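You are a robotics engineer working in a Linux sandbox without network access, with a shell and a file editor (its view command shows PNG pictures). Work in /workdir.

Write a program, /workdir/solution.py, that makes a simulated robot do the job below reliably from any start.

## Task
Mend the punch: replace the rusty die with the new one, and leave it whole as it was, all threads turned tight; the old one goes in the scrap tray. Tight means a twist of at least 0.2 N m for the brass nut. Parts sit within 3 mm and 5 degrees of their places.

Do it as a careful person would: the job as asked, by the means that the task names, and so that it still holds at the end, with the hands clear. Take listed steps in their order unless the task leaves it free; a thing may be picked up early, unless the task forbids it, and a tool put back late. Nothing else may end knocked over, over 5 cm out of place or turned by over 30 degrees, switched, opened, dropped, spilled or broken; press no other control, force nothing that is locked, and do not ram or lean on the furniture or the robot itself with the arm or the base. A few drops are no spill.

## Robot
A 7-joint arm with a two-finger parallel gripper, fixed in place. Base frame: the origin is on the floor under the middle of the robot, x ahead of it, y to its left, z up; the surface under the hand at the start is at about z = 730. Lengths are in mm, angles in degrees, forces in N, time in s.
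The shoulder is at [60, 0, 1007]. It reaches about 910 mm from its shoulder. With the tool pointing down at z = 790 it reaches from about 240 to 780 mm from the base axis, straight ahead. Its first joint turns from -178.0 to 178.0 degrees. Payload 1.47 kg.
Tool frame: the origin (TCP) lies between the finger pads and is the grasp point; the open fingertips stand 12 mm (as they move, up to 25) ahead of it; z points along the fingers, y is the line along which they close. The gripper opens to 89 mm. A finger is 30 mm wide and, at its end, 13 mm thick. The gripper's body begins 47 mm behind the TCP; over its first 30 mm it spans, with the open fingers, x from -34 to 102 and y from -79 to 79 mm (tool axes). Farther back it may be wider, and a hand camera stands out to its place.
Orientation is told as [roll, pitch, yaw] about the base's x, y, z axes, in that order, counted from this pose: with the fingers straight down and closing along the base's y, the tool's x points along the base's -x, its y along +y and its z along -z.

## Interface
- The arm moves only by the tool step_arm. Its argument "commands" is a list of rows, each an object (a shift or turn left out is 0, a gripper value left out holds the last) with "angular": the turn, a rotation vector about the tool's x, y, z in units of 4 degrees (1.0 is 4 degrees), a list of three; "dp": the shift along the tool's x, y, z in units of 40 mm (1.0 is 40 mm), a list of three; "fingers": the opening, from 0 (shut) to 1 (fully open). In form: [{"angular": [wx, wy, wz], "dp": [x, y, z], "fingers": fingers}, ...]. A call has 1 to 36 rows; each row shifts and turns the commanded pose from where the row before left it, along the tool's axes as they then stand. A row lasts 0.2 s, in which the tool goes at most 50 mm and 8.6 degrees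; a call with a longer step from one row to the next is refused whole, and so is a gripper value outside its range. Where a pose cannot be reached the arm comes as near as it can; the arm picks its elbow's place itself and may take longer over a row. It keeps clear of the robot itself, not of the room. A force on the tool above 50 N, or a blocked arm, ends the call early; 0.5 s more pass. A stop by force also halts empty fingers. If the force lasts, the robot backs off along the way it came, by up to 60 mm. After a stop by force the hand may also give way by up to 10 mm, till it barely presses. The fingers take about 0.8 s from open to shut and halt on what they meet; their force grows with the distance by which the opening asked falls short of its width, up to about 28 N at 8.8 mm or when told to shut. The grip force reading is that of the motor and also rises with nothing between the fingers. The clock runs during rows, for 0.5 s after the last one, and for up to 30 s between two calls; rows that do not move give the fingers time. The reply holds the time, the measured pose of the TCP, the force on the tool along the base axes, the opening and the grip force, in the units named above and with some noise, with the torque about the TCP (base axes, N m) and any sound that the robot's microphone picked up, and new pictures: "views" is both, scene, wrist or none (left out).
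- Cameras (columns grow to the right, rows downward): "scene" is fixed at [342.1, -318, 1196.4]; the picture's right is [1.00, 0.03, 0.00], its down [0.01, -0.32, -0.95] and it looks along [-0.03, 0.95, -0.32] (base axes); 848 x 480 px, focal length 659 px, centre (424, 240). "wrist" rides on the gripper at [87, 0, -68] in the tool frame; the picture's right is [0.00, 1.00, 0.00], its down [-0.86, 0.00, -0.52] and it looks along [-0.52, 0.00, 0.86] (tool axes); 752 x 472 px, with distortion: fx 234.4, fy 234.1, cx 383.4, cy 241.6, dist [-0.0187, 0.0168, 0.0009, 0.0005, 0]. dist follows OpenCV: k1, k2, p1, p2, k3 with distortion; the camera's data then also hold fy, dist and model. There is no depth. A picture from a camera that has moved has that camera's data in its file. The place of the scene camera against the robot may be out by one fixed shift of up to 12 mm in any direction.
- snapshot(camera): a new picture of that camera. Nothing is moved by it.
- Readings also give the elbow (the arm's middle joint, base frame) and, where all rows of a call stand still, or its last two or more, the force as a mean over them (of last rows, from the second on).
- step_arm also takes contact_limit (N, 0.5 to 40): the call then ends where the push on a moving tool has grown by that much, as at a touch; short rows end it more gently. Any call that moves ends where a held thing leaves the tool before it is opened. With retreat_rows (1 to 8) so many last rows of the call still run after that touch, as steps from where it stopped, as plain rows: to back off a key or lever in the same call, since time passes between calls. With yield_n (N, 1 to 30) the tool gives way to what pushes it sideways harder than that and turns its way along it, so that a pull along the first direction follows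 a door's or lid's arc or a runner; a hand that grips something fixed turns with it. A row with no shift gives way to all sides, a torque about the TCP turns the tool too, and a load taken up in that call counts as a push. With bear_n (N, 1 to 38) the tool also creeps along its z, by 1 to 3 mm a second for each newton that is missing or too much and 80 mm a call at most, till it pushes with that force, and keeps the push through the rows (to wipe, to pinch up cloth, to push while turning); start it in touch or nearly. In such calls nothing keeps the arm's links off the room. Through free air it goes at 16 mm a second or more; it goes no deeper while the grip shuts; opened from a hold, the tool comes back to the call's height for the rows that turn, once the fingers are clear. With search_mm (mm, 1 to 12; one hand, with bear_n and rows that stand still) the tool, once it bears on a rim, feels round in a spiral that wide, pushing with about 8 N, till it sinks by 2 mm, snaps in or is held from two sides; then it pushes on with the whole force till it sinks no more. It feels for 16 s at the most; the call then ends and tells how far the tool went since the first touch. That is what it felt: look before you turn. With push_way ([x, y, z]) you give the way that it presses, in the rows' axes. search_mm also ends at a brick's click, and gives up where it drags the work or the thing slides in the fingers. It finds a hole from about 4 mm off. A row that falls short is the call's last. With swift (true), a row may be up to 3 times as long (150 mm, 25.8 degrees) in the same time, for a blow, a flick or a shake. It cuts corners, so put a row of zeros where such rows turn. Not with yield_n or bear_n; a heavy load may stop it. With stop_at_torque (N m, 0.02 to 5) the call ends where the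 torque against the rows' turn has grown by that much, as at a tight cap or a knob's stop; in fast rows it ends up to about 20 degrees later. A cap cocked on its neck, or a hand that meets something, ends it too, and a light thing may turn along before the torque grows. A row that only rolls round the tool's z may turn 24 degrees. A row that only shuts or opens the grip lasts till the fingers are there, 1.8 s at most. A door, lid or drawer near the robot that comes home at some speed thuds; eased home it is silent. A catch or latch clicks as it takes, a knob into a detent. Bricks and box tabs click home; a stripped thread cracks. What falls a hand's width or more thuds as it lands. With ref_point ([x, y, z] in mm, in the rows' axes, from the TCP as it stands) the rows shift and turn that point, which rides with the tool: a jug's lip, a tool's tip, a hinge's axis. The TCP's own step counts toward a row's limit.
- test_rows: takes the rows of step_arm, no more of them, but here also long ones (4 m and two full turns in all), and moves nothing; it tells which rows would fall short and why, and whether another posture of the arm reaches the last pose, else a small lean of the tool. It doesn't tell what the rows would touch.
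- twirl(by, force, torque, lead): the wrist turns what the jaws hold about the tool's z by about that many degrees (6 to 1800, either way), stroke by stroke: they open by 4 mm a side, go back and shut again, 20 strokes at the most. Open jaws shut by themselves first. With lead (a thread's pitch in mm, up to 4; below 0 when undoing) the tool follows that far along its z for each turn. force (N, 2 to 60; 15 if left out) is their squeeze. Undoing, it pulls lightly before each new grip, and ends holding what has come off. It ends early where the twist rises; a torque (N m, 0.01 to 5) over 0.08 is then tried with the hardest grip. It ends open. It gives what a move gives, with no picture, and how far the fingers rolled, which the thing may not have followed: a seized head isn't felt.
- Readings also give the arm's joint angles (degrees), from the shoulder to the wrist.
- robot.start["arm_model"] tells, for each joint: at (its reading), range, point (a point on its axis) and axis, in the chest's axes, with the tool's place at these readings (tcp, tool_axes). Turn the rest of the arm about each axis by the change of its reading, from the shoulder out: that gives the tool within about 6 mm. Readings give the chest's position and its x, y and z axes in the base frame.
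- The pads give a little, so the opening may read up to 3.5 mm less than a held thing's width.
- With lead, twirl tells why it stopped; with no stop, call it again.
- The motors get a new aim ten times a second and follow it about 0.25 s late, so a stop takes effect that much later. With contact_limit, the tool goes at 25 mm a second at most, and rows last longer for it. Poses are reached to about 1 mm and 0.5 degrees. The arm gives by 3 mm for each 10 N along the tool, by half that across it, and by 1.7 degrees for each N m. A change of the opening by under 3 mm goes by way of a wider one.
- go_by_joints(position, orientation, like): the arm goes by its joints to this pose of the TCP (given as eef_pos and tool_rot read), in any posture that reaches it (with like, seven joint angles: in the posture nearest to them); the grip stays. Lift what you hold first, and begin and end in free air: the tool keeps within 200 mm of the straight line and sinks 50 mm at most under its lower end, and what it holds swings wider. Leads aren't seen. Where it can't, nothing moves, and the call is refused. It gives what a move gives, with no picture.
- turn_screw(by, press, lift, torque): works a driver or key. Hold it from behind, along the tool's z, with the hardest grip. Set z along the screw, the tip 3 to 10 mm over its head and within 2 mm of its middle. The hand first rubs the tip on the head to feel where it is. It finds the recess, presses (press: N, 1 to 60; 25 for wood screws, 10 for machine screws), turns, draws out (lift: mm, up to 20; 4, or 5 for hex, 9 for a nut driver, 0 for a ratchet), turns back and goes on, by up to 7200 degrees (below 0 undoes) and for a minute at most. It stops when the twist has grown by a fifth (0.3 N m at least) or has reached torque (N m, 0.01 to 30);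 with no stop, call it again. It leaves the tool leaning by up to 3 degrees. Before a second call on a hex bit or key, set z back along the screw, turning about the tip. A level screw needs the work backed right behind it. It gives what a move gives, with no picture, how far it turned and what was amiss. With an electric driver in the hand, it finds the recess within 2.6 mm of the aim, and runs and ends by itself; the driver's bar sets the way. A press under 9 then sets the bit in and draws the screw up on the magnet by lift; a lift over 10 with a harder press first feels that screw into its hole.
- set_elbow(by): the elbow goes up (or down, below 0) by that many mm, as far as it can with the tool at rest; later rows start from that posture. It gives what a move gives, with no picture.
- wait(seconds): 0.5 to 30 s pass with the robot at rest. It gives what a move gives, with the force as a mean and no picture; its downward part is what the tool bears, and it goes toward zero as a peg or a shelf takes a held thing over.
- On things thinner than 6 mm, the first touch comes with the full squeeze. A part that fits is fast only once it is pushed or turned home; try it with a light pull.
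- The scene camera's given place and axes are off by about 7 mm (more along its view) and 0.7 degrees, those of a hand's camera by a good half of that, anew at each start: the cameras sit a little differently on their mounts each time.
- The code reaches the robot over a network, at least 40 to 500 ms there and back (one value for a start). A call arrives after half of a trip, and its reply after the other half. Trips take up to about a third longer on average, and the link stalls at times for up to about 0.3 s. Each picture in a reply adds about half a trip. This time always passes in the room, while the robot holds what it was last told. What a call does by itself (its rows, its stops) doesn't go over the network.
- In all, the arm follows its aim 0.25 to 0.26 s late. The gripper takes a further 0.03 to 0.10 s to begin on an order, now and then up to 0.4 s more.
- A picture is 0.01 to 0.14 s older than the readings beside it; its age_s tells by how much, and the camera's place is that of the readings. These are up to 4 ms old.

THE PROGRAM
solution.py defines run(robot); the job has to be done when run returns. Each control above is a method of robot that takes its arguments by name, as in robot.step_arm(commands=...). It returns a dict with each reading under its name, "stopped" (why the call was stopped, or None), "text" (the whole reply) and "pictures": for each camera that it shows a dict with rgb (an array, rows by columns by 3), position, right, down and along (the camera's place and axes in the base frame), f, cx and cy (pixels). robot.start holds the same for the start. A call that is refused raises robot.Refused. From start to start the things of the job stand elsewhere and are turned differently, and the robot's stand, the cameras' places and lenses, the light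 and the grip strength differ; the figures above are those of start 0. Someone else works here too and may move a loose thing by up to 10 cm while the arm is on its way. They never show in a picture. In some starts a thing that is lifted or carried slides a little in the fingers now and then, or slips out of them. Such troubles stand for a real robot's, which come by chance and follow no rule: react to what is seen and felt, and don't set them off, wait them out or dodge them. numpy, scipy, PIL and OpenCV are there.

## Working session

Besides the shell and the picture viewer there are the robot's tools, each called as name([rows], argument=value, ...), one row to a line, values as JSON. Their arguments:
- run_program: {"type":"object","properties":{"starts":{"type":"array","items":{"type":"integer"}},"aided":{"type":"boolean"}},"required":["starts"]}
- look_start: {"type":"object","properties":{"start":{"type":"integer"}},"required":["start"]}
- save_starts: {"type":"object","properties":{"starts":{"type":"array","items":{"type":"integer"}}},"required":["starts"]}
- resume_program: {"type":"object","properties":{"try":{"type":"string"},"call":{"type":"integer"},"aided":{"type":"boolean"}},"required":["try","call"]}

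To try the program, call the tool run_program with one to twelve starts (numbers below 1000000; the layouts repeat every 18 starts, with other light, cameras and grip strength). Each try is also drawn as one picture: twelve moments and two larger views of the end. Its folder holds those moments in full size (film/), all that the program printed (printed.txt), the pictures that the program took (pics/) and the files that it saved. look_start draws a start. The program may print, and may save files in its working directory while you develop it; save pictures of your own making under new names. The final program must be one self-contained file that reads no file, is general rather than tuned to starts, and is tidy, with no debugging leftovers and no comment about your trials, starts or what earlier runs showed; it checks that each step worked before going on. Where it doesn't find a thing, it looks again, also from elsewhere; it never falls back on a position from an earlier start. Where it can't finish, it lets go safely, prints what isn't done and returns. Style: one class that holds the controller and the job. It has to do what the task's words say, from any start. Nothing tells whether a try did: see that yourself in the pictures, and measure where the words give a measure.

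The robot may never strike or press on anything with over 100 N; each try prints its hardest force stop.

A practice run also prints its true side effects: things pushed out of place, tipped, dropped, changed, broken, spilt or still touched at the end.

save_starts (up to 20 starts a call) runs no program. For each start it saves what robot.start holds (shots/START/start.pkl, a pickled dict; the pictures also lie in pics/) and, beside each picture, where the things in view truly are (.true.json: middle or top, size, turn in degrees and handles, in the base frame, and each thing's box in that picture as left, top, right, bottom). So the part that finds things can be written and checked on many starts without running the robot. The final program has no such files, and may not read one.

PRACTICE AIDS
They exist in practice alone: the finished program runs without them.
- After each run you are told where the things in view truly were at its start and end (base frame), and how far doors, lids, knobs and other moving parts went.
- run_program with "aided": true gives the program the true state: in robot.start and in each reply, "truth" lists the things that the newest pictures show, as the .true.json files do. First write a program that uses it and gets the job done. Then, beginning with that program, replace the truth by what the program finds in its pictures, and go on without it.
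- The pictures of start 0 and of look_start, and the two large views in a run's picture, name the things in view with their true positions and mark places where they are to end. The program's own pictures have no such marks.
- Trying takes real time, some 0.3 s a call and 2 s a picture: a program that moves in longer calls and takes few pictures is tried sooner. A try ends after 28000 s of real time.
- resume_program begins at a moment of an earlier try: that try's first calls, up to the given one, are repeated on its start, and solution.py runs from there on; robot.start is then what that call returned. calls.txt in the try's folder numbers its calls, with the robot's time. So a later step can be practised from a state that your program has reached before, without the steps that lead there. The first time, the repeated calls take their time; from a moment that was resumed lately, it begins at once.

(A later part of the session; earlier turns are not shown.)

```bash
cd /workdir && ls && wc -l p1.py p2.py && cat p1.py
```

```text
base.py
cal.pkl
cal0.pkl
col.pkl
dev.py
dr.py
ds.py
ed.py
exp.py
exp_drop.py
job1.py
jobcls.py
lg.py
log.txt
m1.py
m2.py
main.py
meas.py
mk.py
o1.txt
o2.txt
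old_brace_test.py
p1.py
p1_v028.py
p2.py
p2_v023.py
p2_v028.py
par0.pkl
pics
pl.py
runs
shots
sm.py
solution.py
sr.py
start0
t1.py
t10.py
t11.py
t12.py
t13.py
t14.py
t15.py
t16.py
t17.py
t18.py
t2.py
t3.py
t4.py
t5.py
t6.py
t7.py
t8.py
t9.py
tv.py
v
vw.py
  662 p1.py
  972 p2.py
 1634 total
"""Replace the rusty die of the punch with the new one.

Lengths are in mm, angles in degrees, forces in N; poses are 4 x 4 matrices. The "hand" frame
is the tool frame turned so that z points up: a level hand and the part that it holds have
the same axes, the fingers close along y and the camera rides on the -x side.
"""
from contextlib import suppress
from functools import lru_cache
from itertools import chain, product
from types import SimpleNamespace as Record

import cv2
import numpy as np
from scipy import fft, ndimage
from scipy.spatial import ConvexHull
from scipy.spatial.transform import Rotation

# ---------------------------------------------------------------------------- geometry

UP = np.array([0.0, 0.0, 1.0])
FLIP = np.diag([-1.0, 1.0, -1.0, 1.0])  # between the hand frame and the tool frame
inv, norm = np.linalg.inv, np.linalg.norm


def pose(position=(0, 0, 0), turn=(0, 0, 0)):
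    """The pose with this position and rotation vector."""
    result = np.eye(4)
    result[:3, :3] = Rotation.from_rotvec(np.array(turn, float), degrees=True).as_matrix()
    result[:3, 3] = position
    return result


def level(x=0.0, y=0.0, z=0.0, yaw=0.0):
    return pose((x, y, z), UP * yaw)


def apply(frame, points):
    return np.asarray(points, float) @ frame[:3, :3].T + frame[:3, 3]


def lifted(frame, by):
    return level(z=by) @ frame


def wrap(angle):
    return (angle + 180) % 360 - 180


def lean_of(frame):
    """The shortest rotation that takes the vertical to the frame's z axis."""
    axis = np.cross(UP, frame[:3, 2])
    return axis * np.degrees(np.arctan2(norm(axis), frame[2, 2])) / max(norm(axis), 1e-9)


def yaw_of(frame):
    x, y = (pose(turn=-lean_of(frame)) @ frame)[:2, 0]
    return np.degrees(np.arctan2(y, x))


def rotation_of(frame):
    return Rotation.from_matrix(frame[:3, :3]).as_rotvec(degrees=True)


def gap(a, b):
    """The horizontal distance between two poses."""
    return norm(a[:2, 3] - b[:2, 3])


def upright(frame):
    return level(*frame[:3, 3], yaw_of(frame))


def at_height(xy, z):
    return np.concatenate([xy, np.broadcast_to(z, xy.shape[:-1])[..., None]], -1)


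def grid(centre, cell, cells, z):
    """A square of points around the centre; x grows along its rows."""
    steps = (np.arange(cells) - cells // 2) * cell
    return at_height(np.stack(np.meshgrid(steps, steps), -1) + centre[:2], z)


def box(a, b, x=0.0, y=0.0):
    return np.array([(a, b), (-a, b), (-a, -b), (a, -b)], float) + (x, y)


def disc(radius, x=0.0, y=0.0):
    angles = np.linspace(0, 2 * np.pi, int(np.clip(3 * radius, 14, 32)), endpoint=False)
    return radius * np.c_[np.cos(angles), np.sin(angles)] + (x, y)


def mirrored(tip, *corners):
    """An outline that is symmetric about x, from its tip on +x and its corners on +y."""
    return np.array([(tip, 0), *corners, *[(x, -y) for x, y in corners[::-1]]], float)


def walls(outline):
    """The outward normals of the sides of a convex, anticlockwise outline."""
    sides = np.roll(outline, -1, 0) - outline
    return np.c_[sides[:, 1], -sides[:, 0]] / norm(sides, axis=1)[:, None]


def inside(outline, xy, margin=0.0):
    """Which points lie in an outline that is grown by the margin."""
    normals = walls(outline)
    return (xy @ normals.T <= (outline * normals).sum(1) + margin).all(-1)


def shadow(points):
    """The convex outline around these points, seen from above."""
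    return points[ConvexHull(points[:, :2]).vertices, :2]


def rim(outline, corner=2.0, spacing=1.8):
    """Evenly spread points on an outline, short of its corners, and their outward normals."""
    points, normals = [], []
    for a, b, normal in zip(outline, np.roll(outline, -1, 0), walls(outline)):
        length = norm(b - a)
        skip = min(corner, length / 4)
        count = int(np.clip((length - 2 * skip) / spacing, 1, 40))
        steps = skip + (np.arange(count) + 0.5) / count * (length - 2 * skip)
        points.append(a + steps[:, None] * (b - a) / length)
        normals.append(np.tile(normal, (count, 1)))
    return np.vstack(points), np.vstack(normals)


def filling(outline, holes, spacing, margin=0.0):
    """Evenly spread points in an outline, that far from its sides and from the holes."""
    steps = [np.linspace(low, high, 2 * int((high - low) / spacing + 1) + 1)[1::2]
             for low, high in zip(outline.min(0), outline.max(0))]
    xy = np.stack(np.meshgrid(*steps), -1).reshape(-1, 2)
    keep = inside(outline, xy, -margin)
    for hole in holes:
        keep &= ~inside(hole, xy, margin)
    return xy[keep]


def solid(outline, bottom, top, *holes):
    return Record(outline=outline, bottom=bottom, top=top, holes=holes,
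                  corners=np.vstack([at_height(outline, bottom), at_height(outline, top)]))


def edge(outline, top, bottom=None, corner=2.0):
    """Lines to look for: the edges of a prism or, with no bottom, a figure on a face.

    Each row holds a point, the normals of the two faces that meet there, and the wall's height.
    """
    bottom = top if bottom is None else bottom
    xy, normals = rim(outline, corner)
    normals, sides = at_height(normals, 0), at_height(walls(outline), 0)
    groups = [(at_height(xy, z), np.tile(way * UP, (len(xy), 1)), normals, [top - bottom] * len(xy))
              for z, way in ((top, 1), (bottom, -1))]
    groups += [(at_height(outline, z), sides, np.roll(sides, 1, 0), [0] * len(outline))
               for z in np.arange(bottom + corner, top - corner, 2)]
    return np.vstack([np.column_stack(group) for group in groups])


def paint(colours, z, outline, *holes):
    """An area that shows one of these colours."""
    xy = filling(outline, holes, max(1.5, np.ptp(outline, axis=0).min() / 25), 1.5)
    return Record(colours=colours.split(), points=at_height(xy, z))


def skin(body, spacing):
    """Patches all over a solid: their middles, and their normals scaled by their areas."""
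    xy = filling(body.outline, body.holes, spacing)
    area = ConvexHull(body.outline).volume - sum(ConvexHull(hole).volume for hole in body.holes)
    points = [at_height(xy, z) for z in (body.top, body.bottom)]
    areas = [np.tile(way * UP * area / len(xy), (len(xy), 1)) for way in (1, -1)]
    xy, normals = rim(body.outline, 0, spacing)
    area = ConvexHull(body.outline).area * (body.top - body.bottom)
    for z in np.linspace(body.bottom, body.top, 5)[1::2]:
        points.append(at_height(xy, z))
        areas.append(at_height(normals, 0) * area / (2 * len(xy)))
    return np.vstack(points), np.vstack(areas)


def hull(solids):
    """Points on the corners of these solids, and all over their tops and undersides."""
    points = []
    for body in solids:
        xy = np.vstack([body.outline, rim(body.outline, 0, 7)[0], filling(body.outline, (), 12)])
        points += [at_height(xy, body.bottom), at_height(xy, body.top)]
    return np.vstack(points)


def hidden(solids, points, eye):
    """Which points the solids hide from the eye."""
    result, rays = np.zeros(len(points), bool), eye - points
    for body in solids:
        sides = walls(body.outline)
        normals = np.vstack([at_height(sides, 0), UP, -UP])
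        offsets = np.r_[(body.outline * sides).sum(1), body.top, -body.bottom] - 0.15
        rates = rays @ normals.T + 1e-9
        crossings = (offsets - points @ normals.T) / rates
        ends = np.where(rates < 0, crossings, 0).max(1), np.where(rates > 0, crossings, 1).min(1)
        hit = ends[0] < ends[1]
        for hole in body.holes:
            hit &= ~np.all([inside(hole, (points + end[:, None] * rays)[:, :2], 0.15) for end in ends], 0)
        result |= hit
    return result


def fingertip(opening):
    """How far the fingertips stand below the hand's origin."""
    return np.interp(opening, (0, 27, 36, 49, 67, 89), (24.6, 25, 24.7, 23, 19.6, 11.8))


def gripper(opening):
    """The solids of the gripper in the hand frame, a little too large."""
    tip, inner = -fingertip(opening), opening / 2 - 1
    solids = [solid(box(25, 80), 47, 52)]
    for side in (1, -1):
        solids.append(solid(box(17, 8.5, 0, side * (inner + 8.5)), tip - 2, tip + 24))
        solids.append(solid(box(22, 20, 0, side * (inner + 20)), tip + 24, 47))
    return solids


@lru_cache
def hand_hull(opening):
    """Points on the fingertips, and points on the rest of the hand, its camera and the wrist."""
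    tip, middle = -fingertip(opening), opening / 2 + 6.5
    tips = [solid(box(15, 6.5, 0, side * middle), tip, tip + 15) for side in (1, -1)]
    links = [solid(box(20, 14, 0, side * (middle + 9)), tip + 30, 25) for side in (1, -1)]
    body = [solid(box(68, 79, -34), 47, 77), solid(box(12, 40, -108), 75, 100),
            solid(disc(57), 88, 150), solid(disc(60), 200, 280)]
    return hull(tips), hull(links + body)


# ---------------------------------------------------------------------------- the parts
# Each part has its origin in the middle of its underside; the +x end of a tag is pointed.

POSTS = (-50.0, 50.0)
POST_HOLES = [disc(5.5, x) for x in POSTS]
DIE_TAG = mirrored(18.2, (16.2, 9.2), (11.2, 15.3), (-18, 11.6))
PAD_TAG = mirrored(19.4, (17.2, 9.7), (11.9, 16.3), (-19.5, 11.8))
ARROW = np.array([(-35.9, 0), (-22, -7.9), (-22, 7.9)])


def shape_of(solids, edges=(), marks=(), paints=(), colours='', shiny=False, face=0, turn=360,
             reversible=False, width=0, grip=0, slack=1.2):
    """A model: its solids, their edges, the figures on their faces and their painted areas.

    Its face is the height of its main outline, and a turn by so many degrees maps it onto itself
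    (0: any); a reversible part is the same upside down. The fingers close on its width, with the
    hand at the height of the grip. The slack is how many pixels its edges may be out.
    """
    lines = np.vstack([np.zeros((0, 10)), *edges, *marks])
    return Record(solids=solids, lines=lines, paints=paints, colours=colours.split(), shiny=shiny,
                  outer=np.arange(len(lines)) < sum(map(len, edges)), face=face, turn=turn,
                  reversible=reversible, width=width, grip=grip, slack=slack, hull=hull(solids),
                  middle=solids[0].corners.mean(0))


CHUTE = shape_of([solid(box(19, 10, 0, -42), 6, 22)], colours='brass')
PUNCH = shape_of(
    [solid(box(95, 50), 0, 6), solid(box(72, 36), 6, 22), solid(box(65, 26), 22, 66),
     solid(disc(15), 78, 88), *CHUTE.solids, *[solid(disc(13.1, x), 71, 80.5) for x in POSTS]],
    [edge(box(95, 50), 6, 0), *[edge(disc(13.1, x), 81, 71) for x in POSTS]],
    [edge(disc(4.1, x), 80.5) for x in POSTS],
    [paint('green', 6, box(95, 50), box(72, 60)), paint('red', 66, ARROW),
     *[paint('brass', 81, disc(13, x), disc(4, x)) for x in POSTS]],
    face=6)
BASE = shape_of([solid(box(95, 50), 0, 12), solid(box(72, 36), 6, 22)], colours='green')
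GUIDES = shape_of(
    [*[solid(disc(4, x), 22, 80) for x in POSTS], *[solid(box(3, 32, x), 22, 30) for x in (-34, 34)],
     *[solid(box(8, 3, x, y), 22, 30) for x in (-29, 29) for y in (-29, 29)]], colours='steel')
NUT = shape_of(
    [solid(disc(13.1), 5, 15), solid(disc(8), 0, 5)],
    [edge(disc(13.1), 15, 5)], [edge(disc(4.15), 15), edge(disc(4.15), 0), edge(disc(8), 0)],
    [paint('brass', 15, disc(13.1), disc(4.2)), paint('brass', 5, disc(13.1), disc(8))],
    'brass', face=15, turn=0, width=26.4, grip=27.5)
HEAD = shape_of(
    [solid(box(64, 22), 11, 23), solid(box(18, 15), 0, 11), solid(disc(8), 23, 36),
     solid(disc(15), 36, 45)],
    [edge(box(64, 22), 23, 11)],
    [edge(ARROW, 23), edge(DIE_TAG, 0), *[edge(hole, z) for hole in POST_HOLES for z in (11, 23)]],
    [paint('steel', 23, box(64, 22), ARROW, *POST_HOLES), paint('red', 23, ARROW),
     paint('steel', 23, -ARROW), paint('steel', 11, box(64, 22), *POST_HOLES)],
    'steel', True, face=23, width=44, grip=36)
PAD = shape_of(
    [solid(box(64, 25), 0, 14, PAD_TAG)],
    [edge(box(64, 25), 14, 0)], [edge(outline, 14) for outline in (PAD_TAG, *POST_HOLES)],
    [paint('red', 14, box(64, 25), PAD_TAG, *POST_HOLES)],
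    'red', face=14, reversible=True, width=50, grip=25.5)
NEW_DIE, RUSTY_DIE = (shape_of(
    [solid(box(30, 25), 0, 18, DIE_TAG)],
    [edge(box(30, 25), 18, 0)], [edge(DIE_TAG, 18, corner=1)],
    [paint(colours, 18, box(30, 25), DIE_TAG)],
    colours, shiny, face=18, reversible=True, width=50, grip=27)
    for colours, shiny in (('steel wood', True), ('rust', False)))
TRAY = shape_of(
    [solid(box(64.3, 54.3), 0, 30, box(60, 50)), solid(box(60, 50), 0, 4)],
    [edge(box(64.3, 54.3), 30, 0, corner=15)], [],
    [paint('blue', 30, box(64, 54), box(45, 35))],
    'blue', face=30, turn=180, slack=2.5)

# ---------------------------------------------------------------------------- vision


PLAIN_LIGHT = Record(warm=0.0, yellow=0.0, blue=135.0)


def light_on(bench):
    """The colour cast, and the level of blue, that these pixels of the bench show."""
    unclipped = np.log(bench[bench.max(1) < 250] + 4)
    if len(unclipped) < 30:
        return Record(warm=0.0, yellow=0.0, blue=np.median(bench[:, 2]))
    warm, yellow = np.median(-np.diff(unclipped), 0) - (0.145, 0.235)
    return Record(warm=warm, yellow=yellow, blue=np.median(bench[:, 2]))


def colour_masks(rgb, light):
    """Which pixels may have which colour, judged by ratios that shade and exposure leave alone."""
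    red, green, blue = cv2.split(cv2.blur(rgb, (3, 3)))
    warm = np.log((red + 4) / (green + 4)) - light.warm
    yellow = np.log((green + 4) / (blue + 4)) - light.yellow
    glare = green > 248  # clipped, and so yellower than it looks
    return {'red': warm > 0.6, 'blue': yellow < -0.25,
            'green': (warm < -0.06) & (yellow > 0.02) & (green < 160),
            'brass': (abs(warm - 0.2) < 0.3) & ((yellow > 0.55) | glare & (blue < 205)),
            'wood': ((warm > 0.07) | (red > 248)) & (warm < 0.25) & (yellow < 0.42) & (green > 45)
            & ((yellow > 0.15) | glare & (blue < min(1.4 * light.blue, 251))),
            'rust': (warm > 0.27) & (warm < 0.9) & (yellow > 0.1) & (yellow < 0.7),
            'steel': (abs(warm) < 0.13) & (abs(yellow + 0.02) < 0.17) & (green > 36)}


def make_view(picture, light, cover=()):
    """A picture with its camera. The cover lists solids that may block the view, with their pose."""
    camera = pose(picture['position'])
    camera[:3, :3] = np.array([picture['right'], picture['down'], picture['along']]).T
    rgb = np.asarray(picture['rgb'], np.float32)
    return Record(rgb=rgb, masks=colour_masks(rgb, light), camera=camera, mount=np.eye(4),
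< truncated lines 395-426 >
..., cover=()):
    """Which points are in the picture and not behind its cover, nor behind this further cover."""
    pixels = project(view, points)
    seen = ((pixels > 4) & (pixels < np.array(view.rgb.shape[1::-1]) - 5)).all(-1)
    for solids, place in (*view.cover, *cover):
        local = inv(place)
        seen[seen] = ~hidden(solids, apply(local, points[seen]), apply(local, eye_of(view)))
    return seen


def visible(view, shape, place, points):
    return in_sight(view, apply(place, points), [(shape.solids, place)])


def visible_edges(view, shape, place):
    """The shape's edge points that this view shows clearly, and their directions.

    A matt part is seen by its silhouette. A shiny one is seen by the faces that look up,
    for its other faces mirror the bench.
    """
    points, first, second, wall = np.split(shape.lines, (3, 6, 9), axis=1)
    rays = apply(inv(place), eye_of(view)) - points
    facing = np.array([(rays * normals).sum(1) for normals in (first, second)])
    keep = (facing[0] > 0) != (facing[1] > 0)
    if shape.shiny:
        bright = (facing > 0) & (np.array([first, second]) @ place[2, :3] > 0.5)
        side = facing[1] * wall[:, 0] * view.focal[0] / (rays ** 2).sum(1)
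        apart = (side < 0.7) | (side > 3)  # two close edges blur into one
        keep = np.where(shape.outer, bright[0] & apart | bright[1], keep)
    keep[keep] = visible(view, shape, place, points[keep])
    tangents = np.cross(first[keep], second[keep])
    return points[keep], tangents / norm(tangents, axis=1, keepdims=True)


def face_lines(shape):
    """The edge points of the shape's main face, and their outward normals."""
    lines = shape.lines[(shape.lines[:, 2] == shape.face) & (shape.lines[:, 5] > 0)]
    return lines[:, :2], lines[:, 6:8]


def nearest_edges(view, points, tangents, reach):
    """Search across each projected point: the edge's pixel, its normal and its contrast."""
    pixels = project(view, points)
    along = project(view, points + 0.1 * tangents) - pixels
    along /= np.maximum(norm(along, axis=1, keepdims=True), 1e-9)
    across = along[:, ::-1] * (1, -1)
    steps = np.arange(-reach - 1, reach + 1.01, 0.5)
    line = pixels[:, None] + across[:, None] * steps[:, None]
    profile = sum(sample(view.rgb, line + along[:, None] * shift) for shift in (-1, 0, 1)) / 3
    slope = norm(profile[:, 2:] - profile[:, :-2], axis=2)
    before, here, after, steps = slope[:, :-2], slope[:, 1:-1], slope[:, 2:], steps[2:-2]
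    peaks = here * (here >= before) * (here >= after)
    best = np.arange(len(points)), (np.sqrt(peaks) * np.exp(-(steps / reach) ** 2)).argmax(1)
    bend = np.minimum(before[best] - 2 * here[best] + after[best], -1e-6)
    offset = steps[best[1]] + np.clip(0.25 * (before[best] - after[best]) / bend, -0.5, 0.5)
    return pixels + across * offset[:, None], across, peaks[best]


def paint_match(views, shape, place):
    """The share of the right colour in the shape's worst matching area."""
    shares = []
    for area in shape.paints:
        if 'steel' in area.colours and abs(place[2, 2]) < 0.7:
            continue  # a steep face mirrors what lies around it
        hits = []
        for view in views:
            points = area.points[visible(view, shape, place, area.points)]
            columns, rows = project(view, apply(place, points)).round().astype(int).T
            hits.extend(np.any([view.masks[name][rows, columns] for name in area.colours], 0))
        if len(hits) > 0.2 * len(area.points):
            shares.append(np.mean(hits))
    return min(shares, default=0.5 * shape.shiny)


FLAT = (5, 5, 0, 0, 0, 5)  # how far a fit may move a part: shifts, then turns, in its own axes
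LOOSE = (5, 5, 4, 5, 8, 5)
SLIDING = (5, 1, 4, 1, 8, 1)
FREE = (6, 6, 6, 12, 12, 12)
RIGID = (0, 0, 0, 0, 0, 0)
ZOOM = (0, 0, 8, 0, 0, 0)  # the same for the camera on its mount
MOUNT = (4, 4, 6, 0.4, 0.4, 0.4)


def match_edges(view, shape, place, reach):
    """Pair the shape's edge points with the edges that the picture shows near them."""
    points, tangents = visible_edges(view, shape, place)
    if len(points) < 15:
        return []
    pixels, normals, contrast = nearest_edges(view, apply(place, points),
                                              tangents @ place[:3, :3].T, reach)
    return [Record(view=view, points=points, pixels=pixels, normals=normals,
                   weights=np.clip(contrast / 8 - 0.5, 0, 1))]


def fit(views, shape, place, freedom=FLAT, mount_freedom=RIGID, reaches=(12, 7, 4, 2.5, 2), pairs=()):
    """Move the shape, and the camera on its mount if allowed, onto the edges in the views.

    Pairs from earlier fits, if given, stand in for the first search.
    """
    spread = np.array([*freedom, *mount_freedom], float)
    spread[5] *= shape.turn > 0
    free, change = np.flatnonzero(spread), np.zeros(12)
    prior, first_place, first_mount = 1 / spread[free] ** 2, place, views[0].mount

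    def state(x):
        return first_place @ pose(x[:3], x[3:6]), first_mount @ pose(x[6:9], x[9:])

    def errors(x):
        trial, mount = state(x)
        return np.concatenate([((project(pair.view, apply(trial, pair.points), mount) - pair.pixels)
                                * pair.normals).sum(1) for pair in pairs])

    for turn, reach in enumerate(reaches):
        if turn or not pairs:
            pairs = [pair for view in views for pair in match_edges(view, shape, place, reach)]
        if not pairs:
            return Record(place=place, mount=first_mount, score=0.0, pairs=[])
        contrast = np.concatenate([pair.weights for pair in pairs])
        slopes = (np.array([errors(change + 0.01 * np.eye(12)[k]) for k in free])
                  - errors(change)) / 0.01
        for _ in range(5):
            error = errors(change)
            weighted = slopes * contrast / (1 + (4 * error / reach) ** 2)
            change[free] -= np.linalg.solve(weighted @ slopes.T + np.diag(prior),
                                            weighted @ error + prior * change[free])
        place, mount = state(change)
        views = [altered(view, mount=mount) for view in views]
    support = np.mean(contrast * np.exp(-(errors(change) / shape.slack) ** 2))
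    seen = len(contrast) / len(face_lines(shape)[0])
    score = support * min(1.0, seen / 0.45) * min(1.0, paint_match(views, shape, place) / 0.6)
    return Record(place=place, mount=mount, score=score, pairs=pairs)


def best_of(matches):
    return max(matches, key=lambda found: found.score, default=Record(place=None, score=0.0))


def best_fit(view, shape, places, *freedoms):
    """The best of the fits from these first guesses, each also tried turned to its near match."""
    turns = {0, shape.turn / 2}
    return best_of(fit([view], shape, place @ level(yaw=turn), *freedoms)
                   for place in places for turn in turns)


def scan(view, shape, centre, radius, floor, count=4):
    """Likely places for the shape standing at this height, found in a top view of the area."""
    size = np.abs(shape.solids[0].outline).max()
    cell = np.clip(size / 25, 1.2, 3.0)
    cells = fft.next_fast_len(int(2 * (radius + size) / cell))
    ground = grid(centre, cell, cells, floor + shape.face)
    pixels = project(view, ground)
    top = sample(cv2.GaussianBlur(view.rgb, (0, 0), 0.8), pixels)
    gradient = (cv2.Sobel(top, -1, 1, 0) + 1j * cv2.Sobel(top, -1, 0, 1)) / 8
    lines = (gradient ** 2).sum(-1)  # squared, so that an edge's sign does not count
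    lines = ndimage.gaussian_filter(lines / (np.abs(lines) + 40), 0.7)
    area = shape.paints[0]
    colour = sample(np.any([view.masks[name] for name in area.colours], 0), pixels)
    spectra = [fft.fft2(image.astype(np.complex64)) for image in (lines, colour)]
    xy, normals = (array @ (1, 1j) for array in face_lines(shape))

    def correlate(spectrum, points, values):
        stencil = np.zeros((cells, cells), np.complex64)
        index = np.round(points / cell)
        np.add.at(stencil, (index.imag.astype(int), index.real.astype(int)), values / len(points))
        return fft.ifft2(spectrum * fft.fft2(stencil).conj()).real

    best, yaws = np.zeros((cells, cells)), np.zeros((cells, cells))
    for yaw in np.arange(0, 180 if shape.turn else 1, 5.0):
        turn = np.exp(1j * np.radians(yaw))
        score = correlate(spectra[0], xy * turn, (normals * turn) ** 2)
        score *= np.clip(correlate(spectra[1], area.points[:, :2] @ (1, 1j) * turn, 1) / 0.6, 0, 1)
        yaws[score > best], best = yaw, np.maximum(best, score)
    best[norm((ground - centre)[..., :2], axis=-1) > radius] = 0
    peaks = np.argwhere((best == ndimage.maximum_filter(best, int(size / cell))) & (best > 0.12))
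    peaks = sorted(map(tuple, peaks), key=lambda peak: -best[peak])[:count]
    return [level(*ground[peak][:2], floor, yaws[peak]) for peak in peaks]


def resting_fit(view, shape, places):
    """Fit the shape at the height and tilt of the guesses, unless the picture clearly differs."""
    flat = best_fit(view, shape, places)
    if not flat.score:
        return flat
    loose = fit([view], shape, flat.place, LOOSE, reaches=(7, 4, 2.5, 2))
    return loose if loose.score > flat.score + 0.07 else flat


def bench_around(view, shape, place):
    """The share of bare bench in a ring around a part."""
    xy, normals = rim(shape.solids[0].outline)
    ring = at_height(xy + 14 * normals, 0)
    ring = apply(place, ring[visible(view, shape, place, ring)])
    return sample(view.masks['wood'], project(view, ring[None])).mean() if len(ring) else 0.0


def ground_point(eye, points, floor):
    """Where the eye sees these points against a floor at this height."""
    rays = points - eye
    return eye[:2] + rays[..., :2] * (floor - eye[2]) / np.minimum(rays[..., 2:], -10)


def colour_chart(view, shape, ground, bench, things):
    """How far the view speaks for or against the shape covering each point of a ground grid.

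    Nothing speaks for it off the bench, and little where a known thing looks alike.
    """
    eye, pixels = eye_of(view), project(view, ground)
    corner, cell = ground[0, 0], ground[1, 1, 0] - ground[0, 0, 0]
    votes = sample(np.where(view.masks[shape.colours[0]], ~view.masks['wood'], -1), pixels)
    for thing in things:
        covered = np.zeros(votes.shape, np.uint8)
        for body in thing.shape.solids:
            xy = ground_point(eye, apply(thing.place, body.corners), corner[2]) - corner[:2]
            cv2.fillConvexPoly(covered, (shadow(xy) / cell).round().astype(np.int32), 1)
        covered = ndimage.binary_dilation(covered)
        alike = shape.colours[0] in thing.shape.colours
        votes[covered] = np.clip(votes[covered], -0.4, 0.1 if alike else 1)
    votes = np.where(bench, votes, np.minimum(votes, 0)) * in_sight(view, ground)
    return Record(votes=cv2.GaussianBlur(votes, (0, 0), 0.8), cell=np.float32(cell),
                  corner=np.float32(corner), eye=np.float32(eye))


def votes_at(chart, points):
    xy = ground_point(chart.eye, np.float32(points), chart.corner[2]) - chart.corner[:2]
    return sample(chart.votes, xy / chart.cell)


def colour_blobs(charts, centre, radius, wanted):
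    """Clouds of wanted points for which several charts vote, the strongest first."""
    steps = np.arange(-radius, radius, 4.0)
    heights = charts[0].corner[2] + np.arange(4, 132, 4)
    points = np.stack(np.meshgrid(centre[0] + steps, centre[1] + steps, heights), -1)
    votes = sum(votes_at(chart, points.reshape(len(steps), -1, 3)) for chart in charts)
    votes = ndimage.gaussian_filter(votes.reshape(points.shape[:3]), 0.7) * wanted(points[:, :, :1])
    blobs = []
    while len(blobs) < 4 and votes.max() > 1.2:
        near = norm(points - points.reshape(-1, 3)[votes.argmax()], axis=-1) < 70
        blobs.append(points[near & (votes > 0.7 * votes.max())])
        votes[near] = 0
    return blobs


def rate_poses(charts, shape, patches, middles, turns):
    """The votes that the shape's main solid collects with its middle and its turn as given."""
    points, areas = patches
    axes = turns.as_matrix().transpose(0, 2, 1)
    spots, normals = middles[:, None] + (points - shape.middle) @ axes, areas @ axes
    total = 0
    for chart in charts:
        sight = (chart.eye - middles) / norm(chart.eye - middles, axis=1, keepdims=True)
        shown = np.maximum(normals @ sight[..., None], 0)[..., 0]
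        if shape.shiny:
            mirrored_rise = 2 * shown * normals[..., 2] / (areas ** 2).sum(1) - sight[:, 2:]
            shown *= np.clip(0.5 + 2 * mirrored_rise, 0, 1)
        total += (shown * votes_at(chart, spots)).sum(1)
    sunk = np.maximum(charts[0].corner[2] - 1 - spots[..., 2].min(1), 0)
    return total - sunk * 0.1 * np.abs(total)


def likely_poses(charts, shape, blob, count=3):
    """Different poses, of any tilt, in which the shape fills a blob best; a random search."""
    random, number = np.random.default_rng(0), 4000
    body = shape.solids[0]
    patches = skin(body, np.clip(np.ptp(body.outline) / 8, 4, 8))
    resting = Rotation.from_rotvec(random.uniform(0, 2 * np.pi, (number, 1)) * UP)
    resting *= Rotation.create_group('O')[random.integers(24, size=number)]
    turns = Rotation.concatenate([resting, Rotation.from_quat(random.normal(size=(number, 4)))])
    middles = random.choice(blob, len(turns))
    middles -= turns.apply(random.choice(patches[0], len(turns)) - shape.middle)
    rating = rate_poses(charts, shape, patches, middles, turns)
    for keep, rounds, spread in ((400, 20, 1), (150, 30, 0.7), (80, 40, 0.4), (40, 40, 0.2)):
        best = np.argsort(-rating)[:keep]
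        middles, turns, rating = middles[best], turns[best], rating[best]
        for _ in range(rounds):
            steps = random.normal(size=(keep, 6)) * (random.random((keep, 6)) < 0.5) * spread
            trial = middles + 6 * steps[:, :3], Rotation.from_rotvec(steps[:, 3:] / 4) * turns
            new = rate_poses(charts, shape, patches, *trial)
            gain = new > rating
            middles[gain], turns[gain], rating[gain] = trial[0][gain], trial[1][gain], new[gain]
    poses = []
    for k in np.argsort(-rating):
        found = pose(middles[k], turns[k].as_rotvec(degrees=True))
        if all(gap(found, other) > 6 or abs(found[:3, 2] @ other[:3, 2]) < 0.96 for other in poses):
            poses.append(found)
    return [found @ pose(-shape.middle) for found in poses[:count]]


def fit_any_way(views, shape, places, floor):
    """The best of the fits from these guesses, each also tried turned round and upside down."""
    matches = []
    for place, flip, yaw in product(places, (0, 180), range(0, max(shape.turn, 1), 90)):
        guess = place @ pose(shape.middle, (flip, 0, 0)) @ level(yaw=yaw) @ pose(-shape.middle)
        found = fit(views, shape, guess, FREE, reaches=(9, 5, 3, 2))
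        found.score -= 0.05 * max(floor - 2 - apply(found.place, shape.hull)[:, 2].min(), 0)
        matches.append(found)
    return best_of(matches)
```

```bash
cd /workdir && sed -n 1,420p p2.py
```

```text
# ---------------------------------------------------------------------------- the job

BENCH = 730.0  # height of the work surface
MAP_CELL, MAP_CELLS = 4.0, 280  # the map of the bench around the punch
WRIST, REACH = 247.0, 705.0  # from the hand's origin to the wrist, and from there to the shoulder
NUT_OPENING = 35.0  # clears the nut, and the knob beside it
THREAD, STROKE = 1.5, 288.0  # the thread's pitch, and the turn that one grip gives
LEAD = THREAD * STROKE / 360
PITCHES = (-25.0, 68.0)  # how far the hand can tip its camera down and up, close to the bench
SURE = 0.72  # a fit with this score has found its part


class PunchRepair:
    """Drives the arm through the job.

    InterruptedError means that a step has to be tried again, RuntimeError that it cannot be done.
    """

    def __init__(self, robot):
        self.robot, self.state = robot, robot.start
        self.shoulder = np.add(robot.start['chest position'], robot.start['arm_model']['point'][1])
        self.mount = np.eye(4)  # the true wrist camera in the frame of the reported one
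        self.light = PLAIN_LIGHT
        self.punch = None
        self.site = None  # the punch's frame, turned so that the robot stands on its -y side
        self.things = []  # all that has been located, each with its shape and place
        self.rusty = self.die = self.pad = self.head = self.tray = self.nuts = None
        self.wood = np.zeros((MAP_CELLS, MAP_CELLS), bool)  # where bare bench has been seen
        self.clutter = np.zeros((MAP_CELLS, MAP_CELLS))  # how tall the unknown things may be
        self.held = self.hold = None  # the part in the fingers, and its pose in the hand
        self.span = 0.0  # the opening at which the fingers met it

    # ------------------------------------------------------------------------ moving

    @property
    def hand(self):
        result = pose(self.state['eef_pos'])
        result[:3, :3] = Rotation.from_euler('xyz', self.state['tool_rot'], degrees=True).as_matrix()
        return result

    @property
    def opening(self):
        return self.state['gripper_width']

    @property
    def wrist_angle(self):
        return self.state['joint angles'][6]

    @staticmethod
    def row(shift=(0, 0, 0), turn=(0, 0, 0)):
        """One command from a shift and a turn along the hand's axes."""
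        return {'dp': (apply(FLIP, shift) / 40).tolist(), 'angular': (apply(FLIP, turn) / 4).tolist()}

    def roll_rows(self, angle, rate, rise=0.0):
        count = max(1, int(np.ceil(abs(angle) / rate)))
        return [self.row(UP * rise / count, UP * angle / count)] * count

    def send(self, rows, **options):
        """Run the rows and see that a held part is still there. True if nothing stopped them."""
        for first in range(0, len(rows), 36):
            self.state = self.robot.step_arm(commands=rows[first:first + 36], **options)
            if self.held and self.opening < self.span - 4.5:
                part, self.held = self.held, None
                part.place, part.astray = self.hand @ self.hold, True
                raise InterruptedError(f'the {part.name} slipped out of the fingers')
            if self.state['stopped']:
                return False
        return True

    def set_fingers(self, opening):
        self.send([{'fingers': min(opening / 89, 1.0)}] + [{}] * int(opening == 0))

    def let_go(self, opening):
        if self.held:
            self.held.place, self.held = self.hand @ self.hold, None
        self.set_fingers(opening)

    def stretch(self, hand):
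        """The distance from the shoulder to the wrist of a hand in this pose."""
        return norm(apply(hand, UP * WRIST) - self.shoulder)

    def within_reach(self, hand):
        """The pose, leant outward as far as the arm needs to reach it."""
        outward = hand[:3, 3] - self.shoulder
        axis = np.cross(outward, UP) / norm(outward[:2])
        for lean in np.arange(0, 45, 0.5):
            leant = pose(turn=axis * lean) @ hand
            leant[:3, 3] = hand[:3, 3]
            if self.stretch(leant) < REACH:
                break
        return leant

    def spin_to(self, goal):
        """The turn about the vertical that leads to the goal, and the wrist's angle after it."""
        bearings = [np.degrees(np.arctan2(*(frame[:3, 3] - self.shoulder)[1::-1]))
                    for frame in (self.hand, goal)]
        wrist = self.wrist_angle + wrap(bearings[1] - bearings[0])
        spin = wrap(yaw_of(goal) - yaw_of(self.hand))
        if abs(spin) > 15 and abs(wrist - spin) > 180:
            spin -= 360 * np.sign(spin)
        return spin, wrist - spin

    @staticmethod
    def route(start, goal, spin, step):
        """Poses at even steps along the straight line from the start to the goal."""
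        shift, lean = goal[:3, 3] - start[:3, 3], lean_of(goal) - lean_of(start)
        count = int(np.ceil(max(1, norm(shift) / step, np.hypot(spin, norm(lean)) / 7.5)))
        return [pose(start[:3, 3] + shift * share, lean_of(start) + lean * share)
                @ level(yaw=yaw_of(start) + spin * share)
                for share in np.arange(1, count + 1) / count]

    def follow(self, poses, longest=45, **options):
        rows, last = [], self.hand
        for goal in poses:
            for step in self.route(last, goal, wrap(yaw_of(goal) - yaw_of(last)), longest):
                change, last = inv(last) @ step, step
                rows.append(self.row(change[:3, 3], rotation_of(change)))
        return self.send(rows, **options)

    def move(self, goal, step=25, **options):
        return self.follow(self.route(self.hand, goal, self.spin_to(goal)[0], step), **options)

    def settle(self, goal):
        """Correct the hand's pose until it is as near to the goal as the arm gets."""
        for _ in range(4):
            error = inv(self.hand) @ goal
            if norm(error[:2, 3]) < 0.6 and abs(error[2, 3]) < 1.5 and norm(rotation_of(error)) < 0.7:
                break
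            self.move(goal, contact_limit=8)

    def rise(self, by, force=14):
        """Go straight up, feeling for a catch. True if there was none."""
        return self.move(self.within_reach(lifted(self.hand, by)), 5, contact_limit=force)

    def lower(self, goal, force, **options):
        """Go down to the goal or to a touch, and tell how far above the goal the hand ended."""
        self.move(goal, 4, contact_limit=force, **options)
        return self.hand[2, 3] - goal[2, 3]

    def travel(self, goal):
        """Go to the goal, or as near above it as is safe, passing just over all known things.

        The way along the bench, and all turning, keep to the robot's side of the punch,
        away from the tall things that stand behind it.
        """
        for _ in range(3):
            start, spin = self.hand, self.spin_to(goal)[0]
            if gap(start, goal) < 60 and abs(spin) < 30:
                poses = self.route(start, goal, spin, 18)
            else:
                out, back = self.in_lane(start), self.in_lane(goal)
                poses = [*self.route(start, out, 0, 18), *self.route(out, back, spin, 18),
                         *self.route(back, goal, 0, 18)]
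            poses = [self.within_reach(step) for step in [start, *poses]]
            needed = np.array([self.safe_height(step) for step in poses])
            needed[0] = max(needed[0], start[2, 3])
            way = np.cumsum([0] + [gap(a, b) + 3 for a, b in zip(poses, poses[1:])])
            heights = (needed - 1.2 * np.maximum(abs(way - way[:, None]) - 12, 0)).max(1)
            end = max(needed[-1], goal[2, 3])
            heights = np.maximum(heights, end - 1.2 * (way[-1] - way))
            poses = [self.within_reach(lifted(step, z - step[2, 3]))
                     for step, z in zip([*poses, poses[-1]], [*heights, end])]
            stopped = not self.follow(poses, 24)
            self.raise_elbow()
            error = inv(self.hand) @ poses[-1]
            if not stopped or norm(error[:3, 3]) < 4 and norm(rotation_of(error)) < 5:
                return
            self.rise(25)
        raise RuntimeError('the way of the hand is blocked')

    def raise_elbow(self):
        """Bring the elbow back up when turns of the hand have swung it toward the robot's body."""
        if abs(self.state['joint angles'][2]) > 40 or 'blocked' in (self.state['stopped'] or ''):
            self.state = self.robot.set_elbow(by=150)

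    def swing(self, goal):
        """Travel between poses that may lean far: the hand is upright while it is on its way."""
        for step in (upright(self.hand), upright(goal), goal):
            self.travel(step)

    def in_lane(self, frame, limit=0.0):
        local = inv(self.site) @ frame
        local[1, 3] = min(local[1, 3], limit)
        return self.site @ local

    # ------------------------------------------------------------------------ the bench

    def map_points(self):
        return apply(self.site, grid((0, 0), MAP_CELL, MAP_CELLS, 0))

    def read_map(self, chart, points):
        cells = apply(inv(self.site), points)[..., :2] / MAP_CELL + MAP_CELLS // 2
        cells = np.clip(cells.round().astype(int), 0, MAP_CELLS - 1)
        return chart[cells[..., 1], cells[..., 0]]

    def map_bench(self, views):
        """Note where the bench is bare, and take what hides it behind the punch for tall."""
        points = self.map_points()
        for view in views:
            eye = eye_of(view)
            bare = sample(view.masks['wood'], project(view, points)) > 0.9
            steep = norm((points - eye)[..., :2], axis=-1) < 2 * (eye[2] - BENCH)
            self.wood |= ndimage.binary_opening(bare & steep & in_sight(view, points), iterations=2)
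        behind = apply(inv(self.site), points)[..., 1] > 55
        strange = behind & ~self.wood & (self.height_at(points, 25) == BENCH)
        depth = ndimage.distance_transform_edt(strange)
        self.clutter = BENCH + 8 * MAP_CELL * np.maximum(depth - 2, 0)

    def known(self, skip=None):
        """The things that lie where they are believed to."""
        return [thing for thing in self.things
                if not (thing.astray or thing is self.held or thing is skip)]

    def height_at(self, points, margin, skip=None):
        """The height of the known things at these places, their outlines grown by the margin."""
        heights = np.full(points.shape[:-1], BENCH)
        for thing in self.known(skip):
            for body in thing.shape.solids:
                corners = apply(thing.place, body.corners)
                covered = inside(shadow(corners), points[..., :2], margin)
                for hole in body.holes:
                    covered &= ~inside(hole, apply(inv(thing.place), points)[..., :2], -margin)
                heights[covered] = np.maximum(heights[covered], corners[:, 2].max())
        return heights

    def load_points(self):
        """Points on the hand and on what it holds, in the hand frame."""
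        points = list(hand_hull(round(self.opening)))
        if self.held:
            points.append(apply(self.hold, self.held.shape.hull))
        return np.vstack(points)

    def safe_height(self, hand):
        """The lowest height at which a hand in this pose may pass.

        It also clears the tallest thing that lies loose, for that may have been moved.
        """
        points = apply(hand, self.load_points())
        head_is_off = self.head is not self.held and gap(self.head.place, self.punch) > 10
        floor = np.maximum(self.height_at(points, 16) + 11, BENCH + (52 if head_is_off else 36))
        return hand[2, 3] + (floor - points[:, 2]).max()

    def crowding(self, hand, opening, skip=None):
        """By how many mm a hand in this pose comes too near to the things around it."""
        total = 0.0
        for points, margin, room in zip(hand_hull(round(opening)), (1.5, 8), (0.5, 2)):
            points = apply(hand, points)
            heights = np.maximum(self.height_at(points, margin, skip),
                                 self.read_map(self.clutter, points))
            total += np.clip(heights + room - points[:, 2], 0, 40).max()
        return total

    def easiest(self, hands, opening, skip=None):
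        """Of these hand poses, the one with the most room and the least turning."""
        def cost(hand):
            spin, wrist = self.spin_to(hand)
            return self.crowding(hand, opening, skip) + abs(spin) / 100 + max(abs(wrist) - 150, 0) / 8
        return min(map(self.within_reach, hands), key=cost)

    def free_spot(self, hands, room):
        """Where to put the held part: a pose of the hand, one of these shifted along the bench.

        The part comes to lie on bare bench, if possible near by and with this much room around it.
        """
        bare = self.wood & (self.height_at(self.map_points(), 0) == BENCH)
        clearance = ndimage.distance_transform_edt(bare) * MAP_CELL
        opening, spots = round(self.opening + 14), []
        load = np.vstack([apply(self.hold, self.held.shape.hull), hand_hull(opening)[0]])
        places = apply(self.site, grid((0, 0), 10, 77, 0)[28:-28].reshape(-1, 3))
        for hand in hands:
            points = load @ hand[:3, :3].T
            margins = self.read_map(clearance, places[:, None] + points).min(1)
            for place, margin in zip(places[margins >= 12], margins[margins >= 12]):
                spot = hand.copy()
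                spot[:3, 3] = place - UP * points[:, 2].min()
                distance = norm(place[:2] - self.shoulder[:2])
                leaning = norm(lean_of(hand)) > 20
                if 280 < distance < REACH - 20 and not (leaning and self.strained(spot)):
                    cost = (gap(spot, self.hand) + gap(spot, self.in_lane(spot))
                            + 8 * max(room - margin, 0) + max(distance - 600, 0))
                    spots.append((cost, spot))
        for _, spot in sorted(spots, key=lambda entry: entry[0])[:1500]:
            if self.crowding(lifted(spot, 1), opening) < 0.5:
                return spot
        raise RuntimeError(f'no free place for the {self.held.name}')

    def strained(self, hand):
        """Whether the arm would be too straight or too folded, or its wrist, to lean like this."""
        inward = (self.shoulder - hand[:3, 3])[:2]
        return (not 360 < self.stretch(hand) < REACH - 20 or abs(self.spin_to(hand)[1]) > 150
                or hand[:2, 2] @ inward > 0.45 * norm(inward))

    # ------------------------------------------------------------------------ looking

    def look(self, past_held=True):
        self.send([{}], views='wrist')
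        cover = [(gripper(self.opening), self.hand)]
        if self.held and past_held:
            corners = apply(self.hold, self.held.shape.hull)
            block = solid(box(*np.abs(corners[:, :2]).max(0) + 3), corners[:, 2].min(), 0)
            cover.append(([block], self.hand))
        view = make_view(self.state['pictures']['wrist'], self.light, cover)
        return altered(view, mount=self.mount)

    def first_views(self):
        """The pictures from the start, and then views from all around the robot."""
        pictures = self.robot.start['pictures']
        yield make_view(pictures['wrist'], PLAIN_LIGHT, [(gripper(self.opening), self.hand)])
        yield make_view(pictures['scene'], PLAIN_LIGHT)
        for bearing in (60, 20, 100, -20):
            self.move(lifted(self.hand, max(BENCH + 330 - self.hand[2, 3], 0)))
            self.move(level(*self.shoulder[:2], BENCH + 330, bearing) @ level(380))
            yield self.look()

    @staticmethod
    def spot_punch(view, centre, radius):
        return best_fit(view, PUNCH, scan(view, PUNCH, centre, radius, BENCH), FLAT, ZOOM)

    def note_punch(self, place):
        self.punch = place
        self.site = place @ level(yaw=180 * (apply(inv(place), self.shoulder)[1] > 0))

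    def survey(self):
        """Look at the punch from all round, to fix its place and the camera's; returns the views."""
        self.move(self.within_reach(self.site @ level(0, 0, 230, 90)), 40)
        view = self.look()
        ring = apply(self.site, at_height(filling(box(170, 120), [box(100, 55)], 4), 0))
        self.light = light_on(sample(view.rgb, project(view, ring[in_sight(view, ring)][None]))[0])
        views, pairs = [], []
        for station in ((0, 0, 230, 90), (-70, 0, 165, 0), (90, 0, 165, 0), (0, -30, 145, -90),
                        (70, 0, 165, 180), (-90, 0, 165, 180)):
            self.move(self.within_reach(self.site @ level(*station)), 40)
            self.raise_elbow()
            views.append(self.look())
            found = self.spot_punch(views[-1], self.punch[:3, 3], 45 if pairs else 110)
            if found.score > SURE:
                turn = level(yaw=180 * round(wrap(yaw_of(found.place) - yaw_of(self.punch)) / 180))
                if not pairs:
                    self.note_punch(found.place @ turn)
                pairs += [altered(pair, points=apply(turn, pair.points)) for pair in found.pairs]
            elif len(views) > 1 and not pairs:
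                return []
        found = fit(views, PUNCH, self.punch, FLAT, MOUNT, (100, 10, 3, 2, 2), pairs)
        views = [altered(view, mount=found.mount) for view in views]
        found = best_of(fit(views, PUNCH, found.place @ level(yaw=turn), reaches=(2,))
                        for turn in (0, 180))
        if found.score < SURE:
            return []
        self.note_punch(found.place)
        self.mount = found.mount
        return views

    def find_punch(self):
        for view in self.first_views():
            found = self.spot_punch(view, self.shoulder, 750)
            if found.score > 0.45:
                self.note_punch(found.place)
                views = self.survey()
                if views:
                    return views
        raise RuntimeError('the punch is not to be seen')

    def add(self, name, shape, home=np.eye(4), astray=False):
        """Make a thing known. Its home is its place in the punch; astray, its place is unsure."""
        home = self.punch @ home
        self.things.append(Record(name=name, shape=shape, home=home, place=home, astray=astray,
                                  seated=None))
        return self.things[-1]

    def detect(self, view, part, centre, radius, floor=BENCH):
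        """The best match for the part, standing upright, that is not another known thing."""
        others = [thing.place for thing in self.known(part) if thing.shape is part.shape]
        best = Record(place=None, score=0.0)
        for guess in scan(view, part.shape, centre, radius, floor):
            found = resting_fit(view, part.shape, [guess])
            if found.score <= best.score or any(gap(found.place, other) < 20 for other in others):
                continue
            among_things = self.height_at(found.place[:3, 3][None], 25, part)[0] > BENCH
            if among_things or bench_around(view, part.shape, found.place) > 0.45:
                best = found
        return best

    def detect_fallen(self, views, part, centre):
        """The best match for the part in these views, however it lies."""
        ground, things = grid(centre, 2, 460, BENCH), self.known(part)
        bench = ndimage.binary_fill_holes(ndimage.binary_closing(self.wood, iterations=3))
        bench = self.read_map(ndimage.binary_dilation(bench, iterations=4), ground)
        charts = [colour_chart(view, part.shape, ground, bench, things) for view in views]
        blobs = colour_blobs(charts, centre, 330, lambda at: self.read_map(self.clutter, at) < BENCH + 99)
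        fixed = [(thing.shape.solids, thing.place) for thing in things
                 if norm(thing.place - thing.home) < 3]
        views = [altered(view, cover=view.cover + fixed) for view in views]
        twins = [thing.place[:3, 3] for thing in things if thing.shape is part.shape]
        matches = []
        for guesses in chain((likely_poses(charts, part.shape, blob) for blob in blobs), [[part.home]]):
            found = fit_any_way(views, part.shape, guesses, BENCH)
            if all(norm(twin - found.place[:3, 3]) > 10 for twin in twins):
                matches.append(found)
                if found.score > SURE:
                    break
        return best_of(matches)

    def look_around(self, part, place):
        """Look for a thing from four sides of a place."""
        centre, views = self.in_lane(place, -20)[:3, 3], []
        for yaw in sorted((90, 0, -90, 180), key=lambda yaw: self.spin_to(self.site @ level(yaw=yaw))[1]):
            self.travel(level(*centre[:2], BENCH + 175, yaw_of(self.site) + yaw))
            views.append(self.look())
        if part is self.tray:
            return best_of(self.detect(view, part, centre, 330) for view in views)
        return self.detect_fallen(views, part, centre)

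    def search(self, part):
        """Look for a thing around its last known place, and then all along the bench."""
        for place in (part.place, *[self.site @ level(x) for x in (-220, 220, 0)]):
            found = self.look_around(part, place)
            if found.score > 0.45 and gap(self.in_lane(found.place), self.hand) > 100:
                found = self.look_around(part, found.place)
            if found.score > 0.6:
                part.place, part.astray = found.place, False
```

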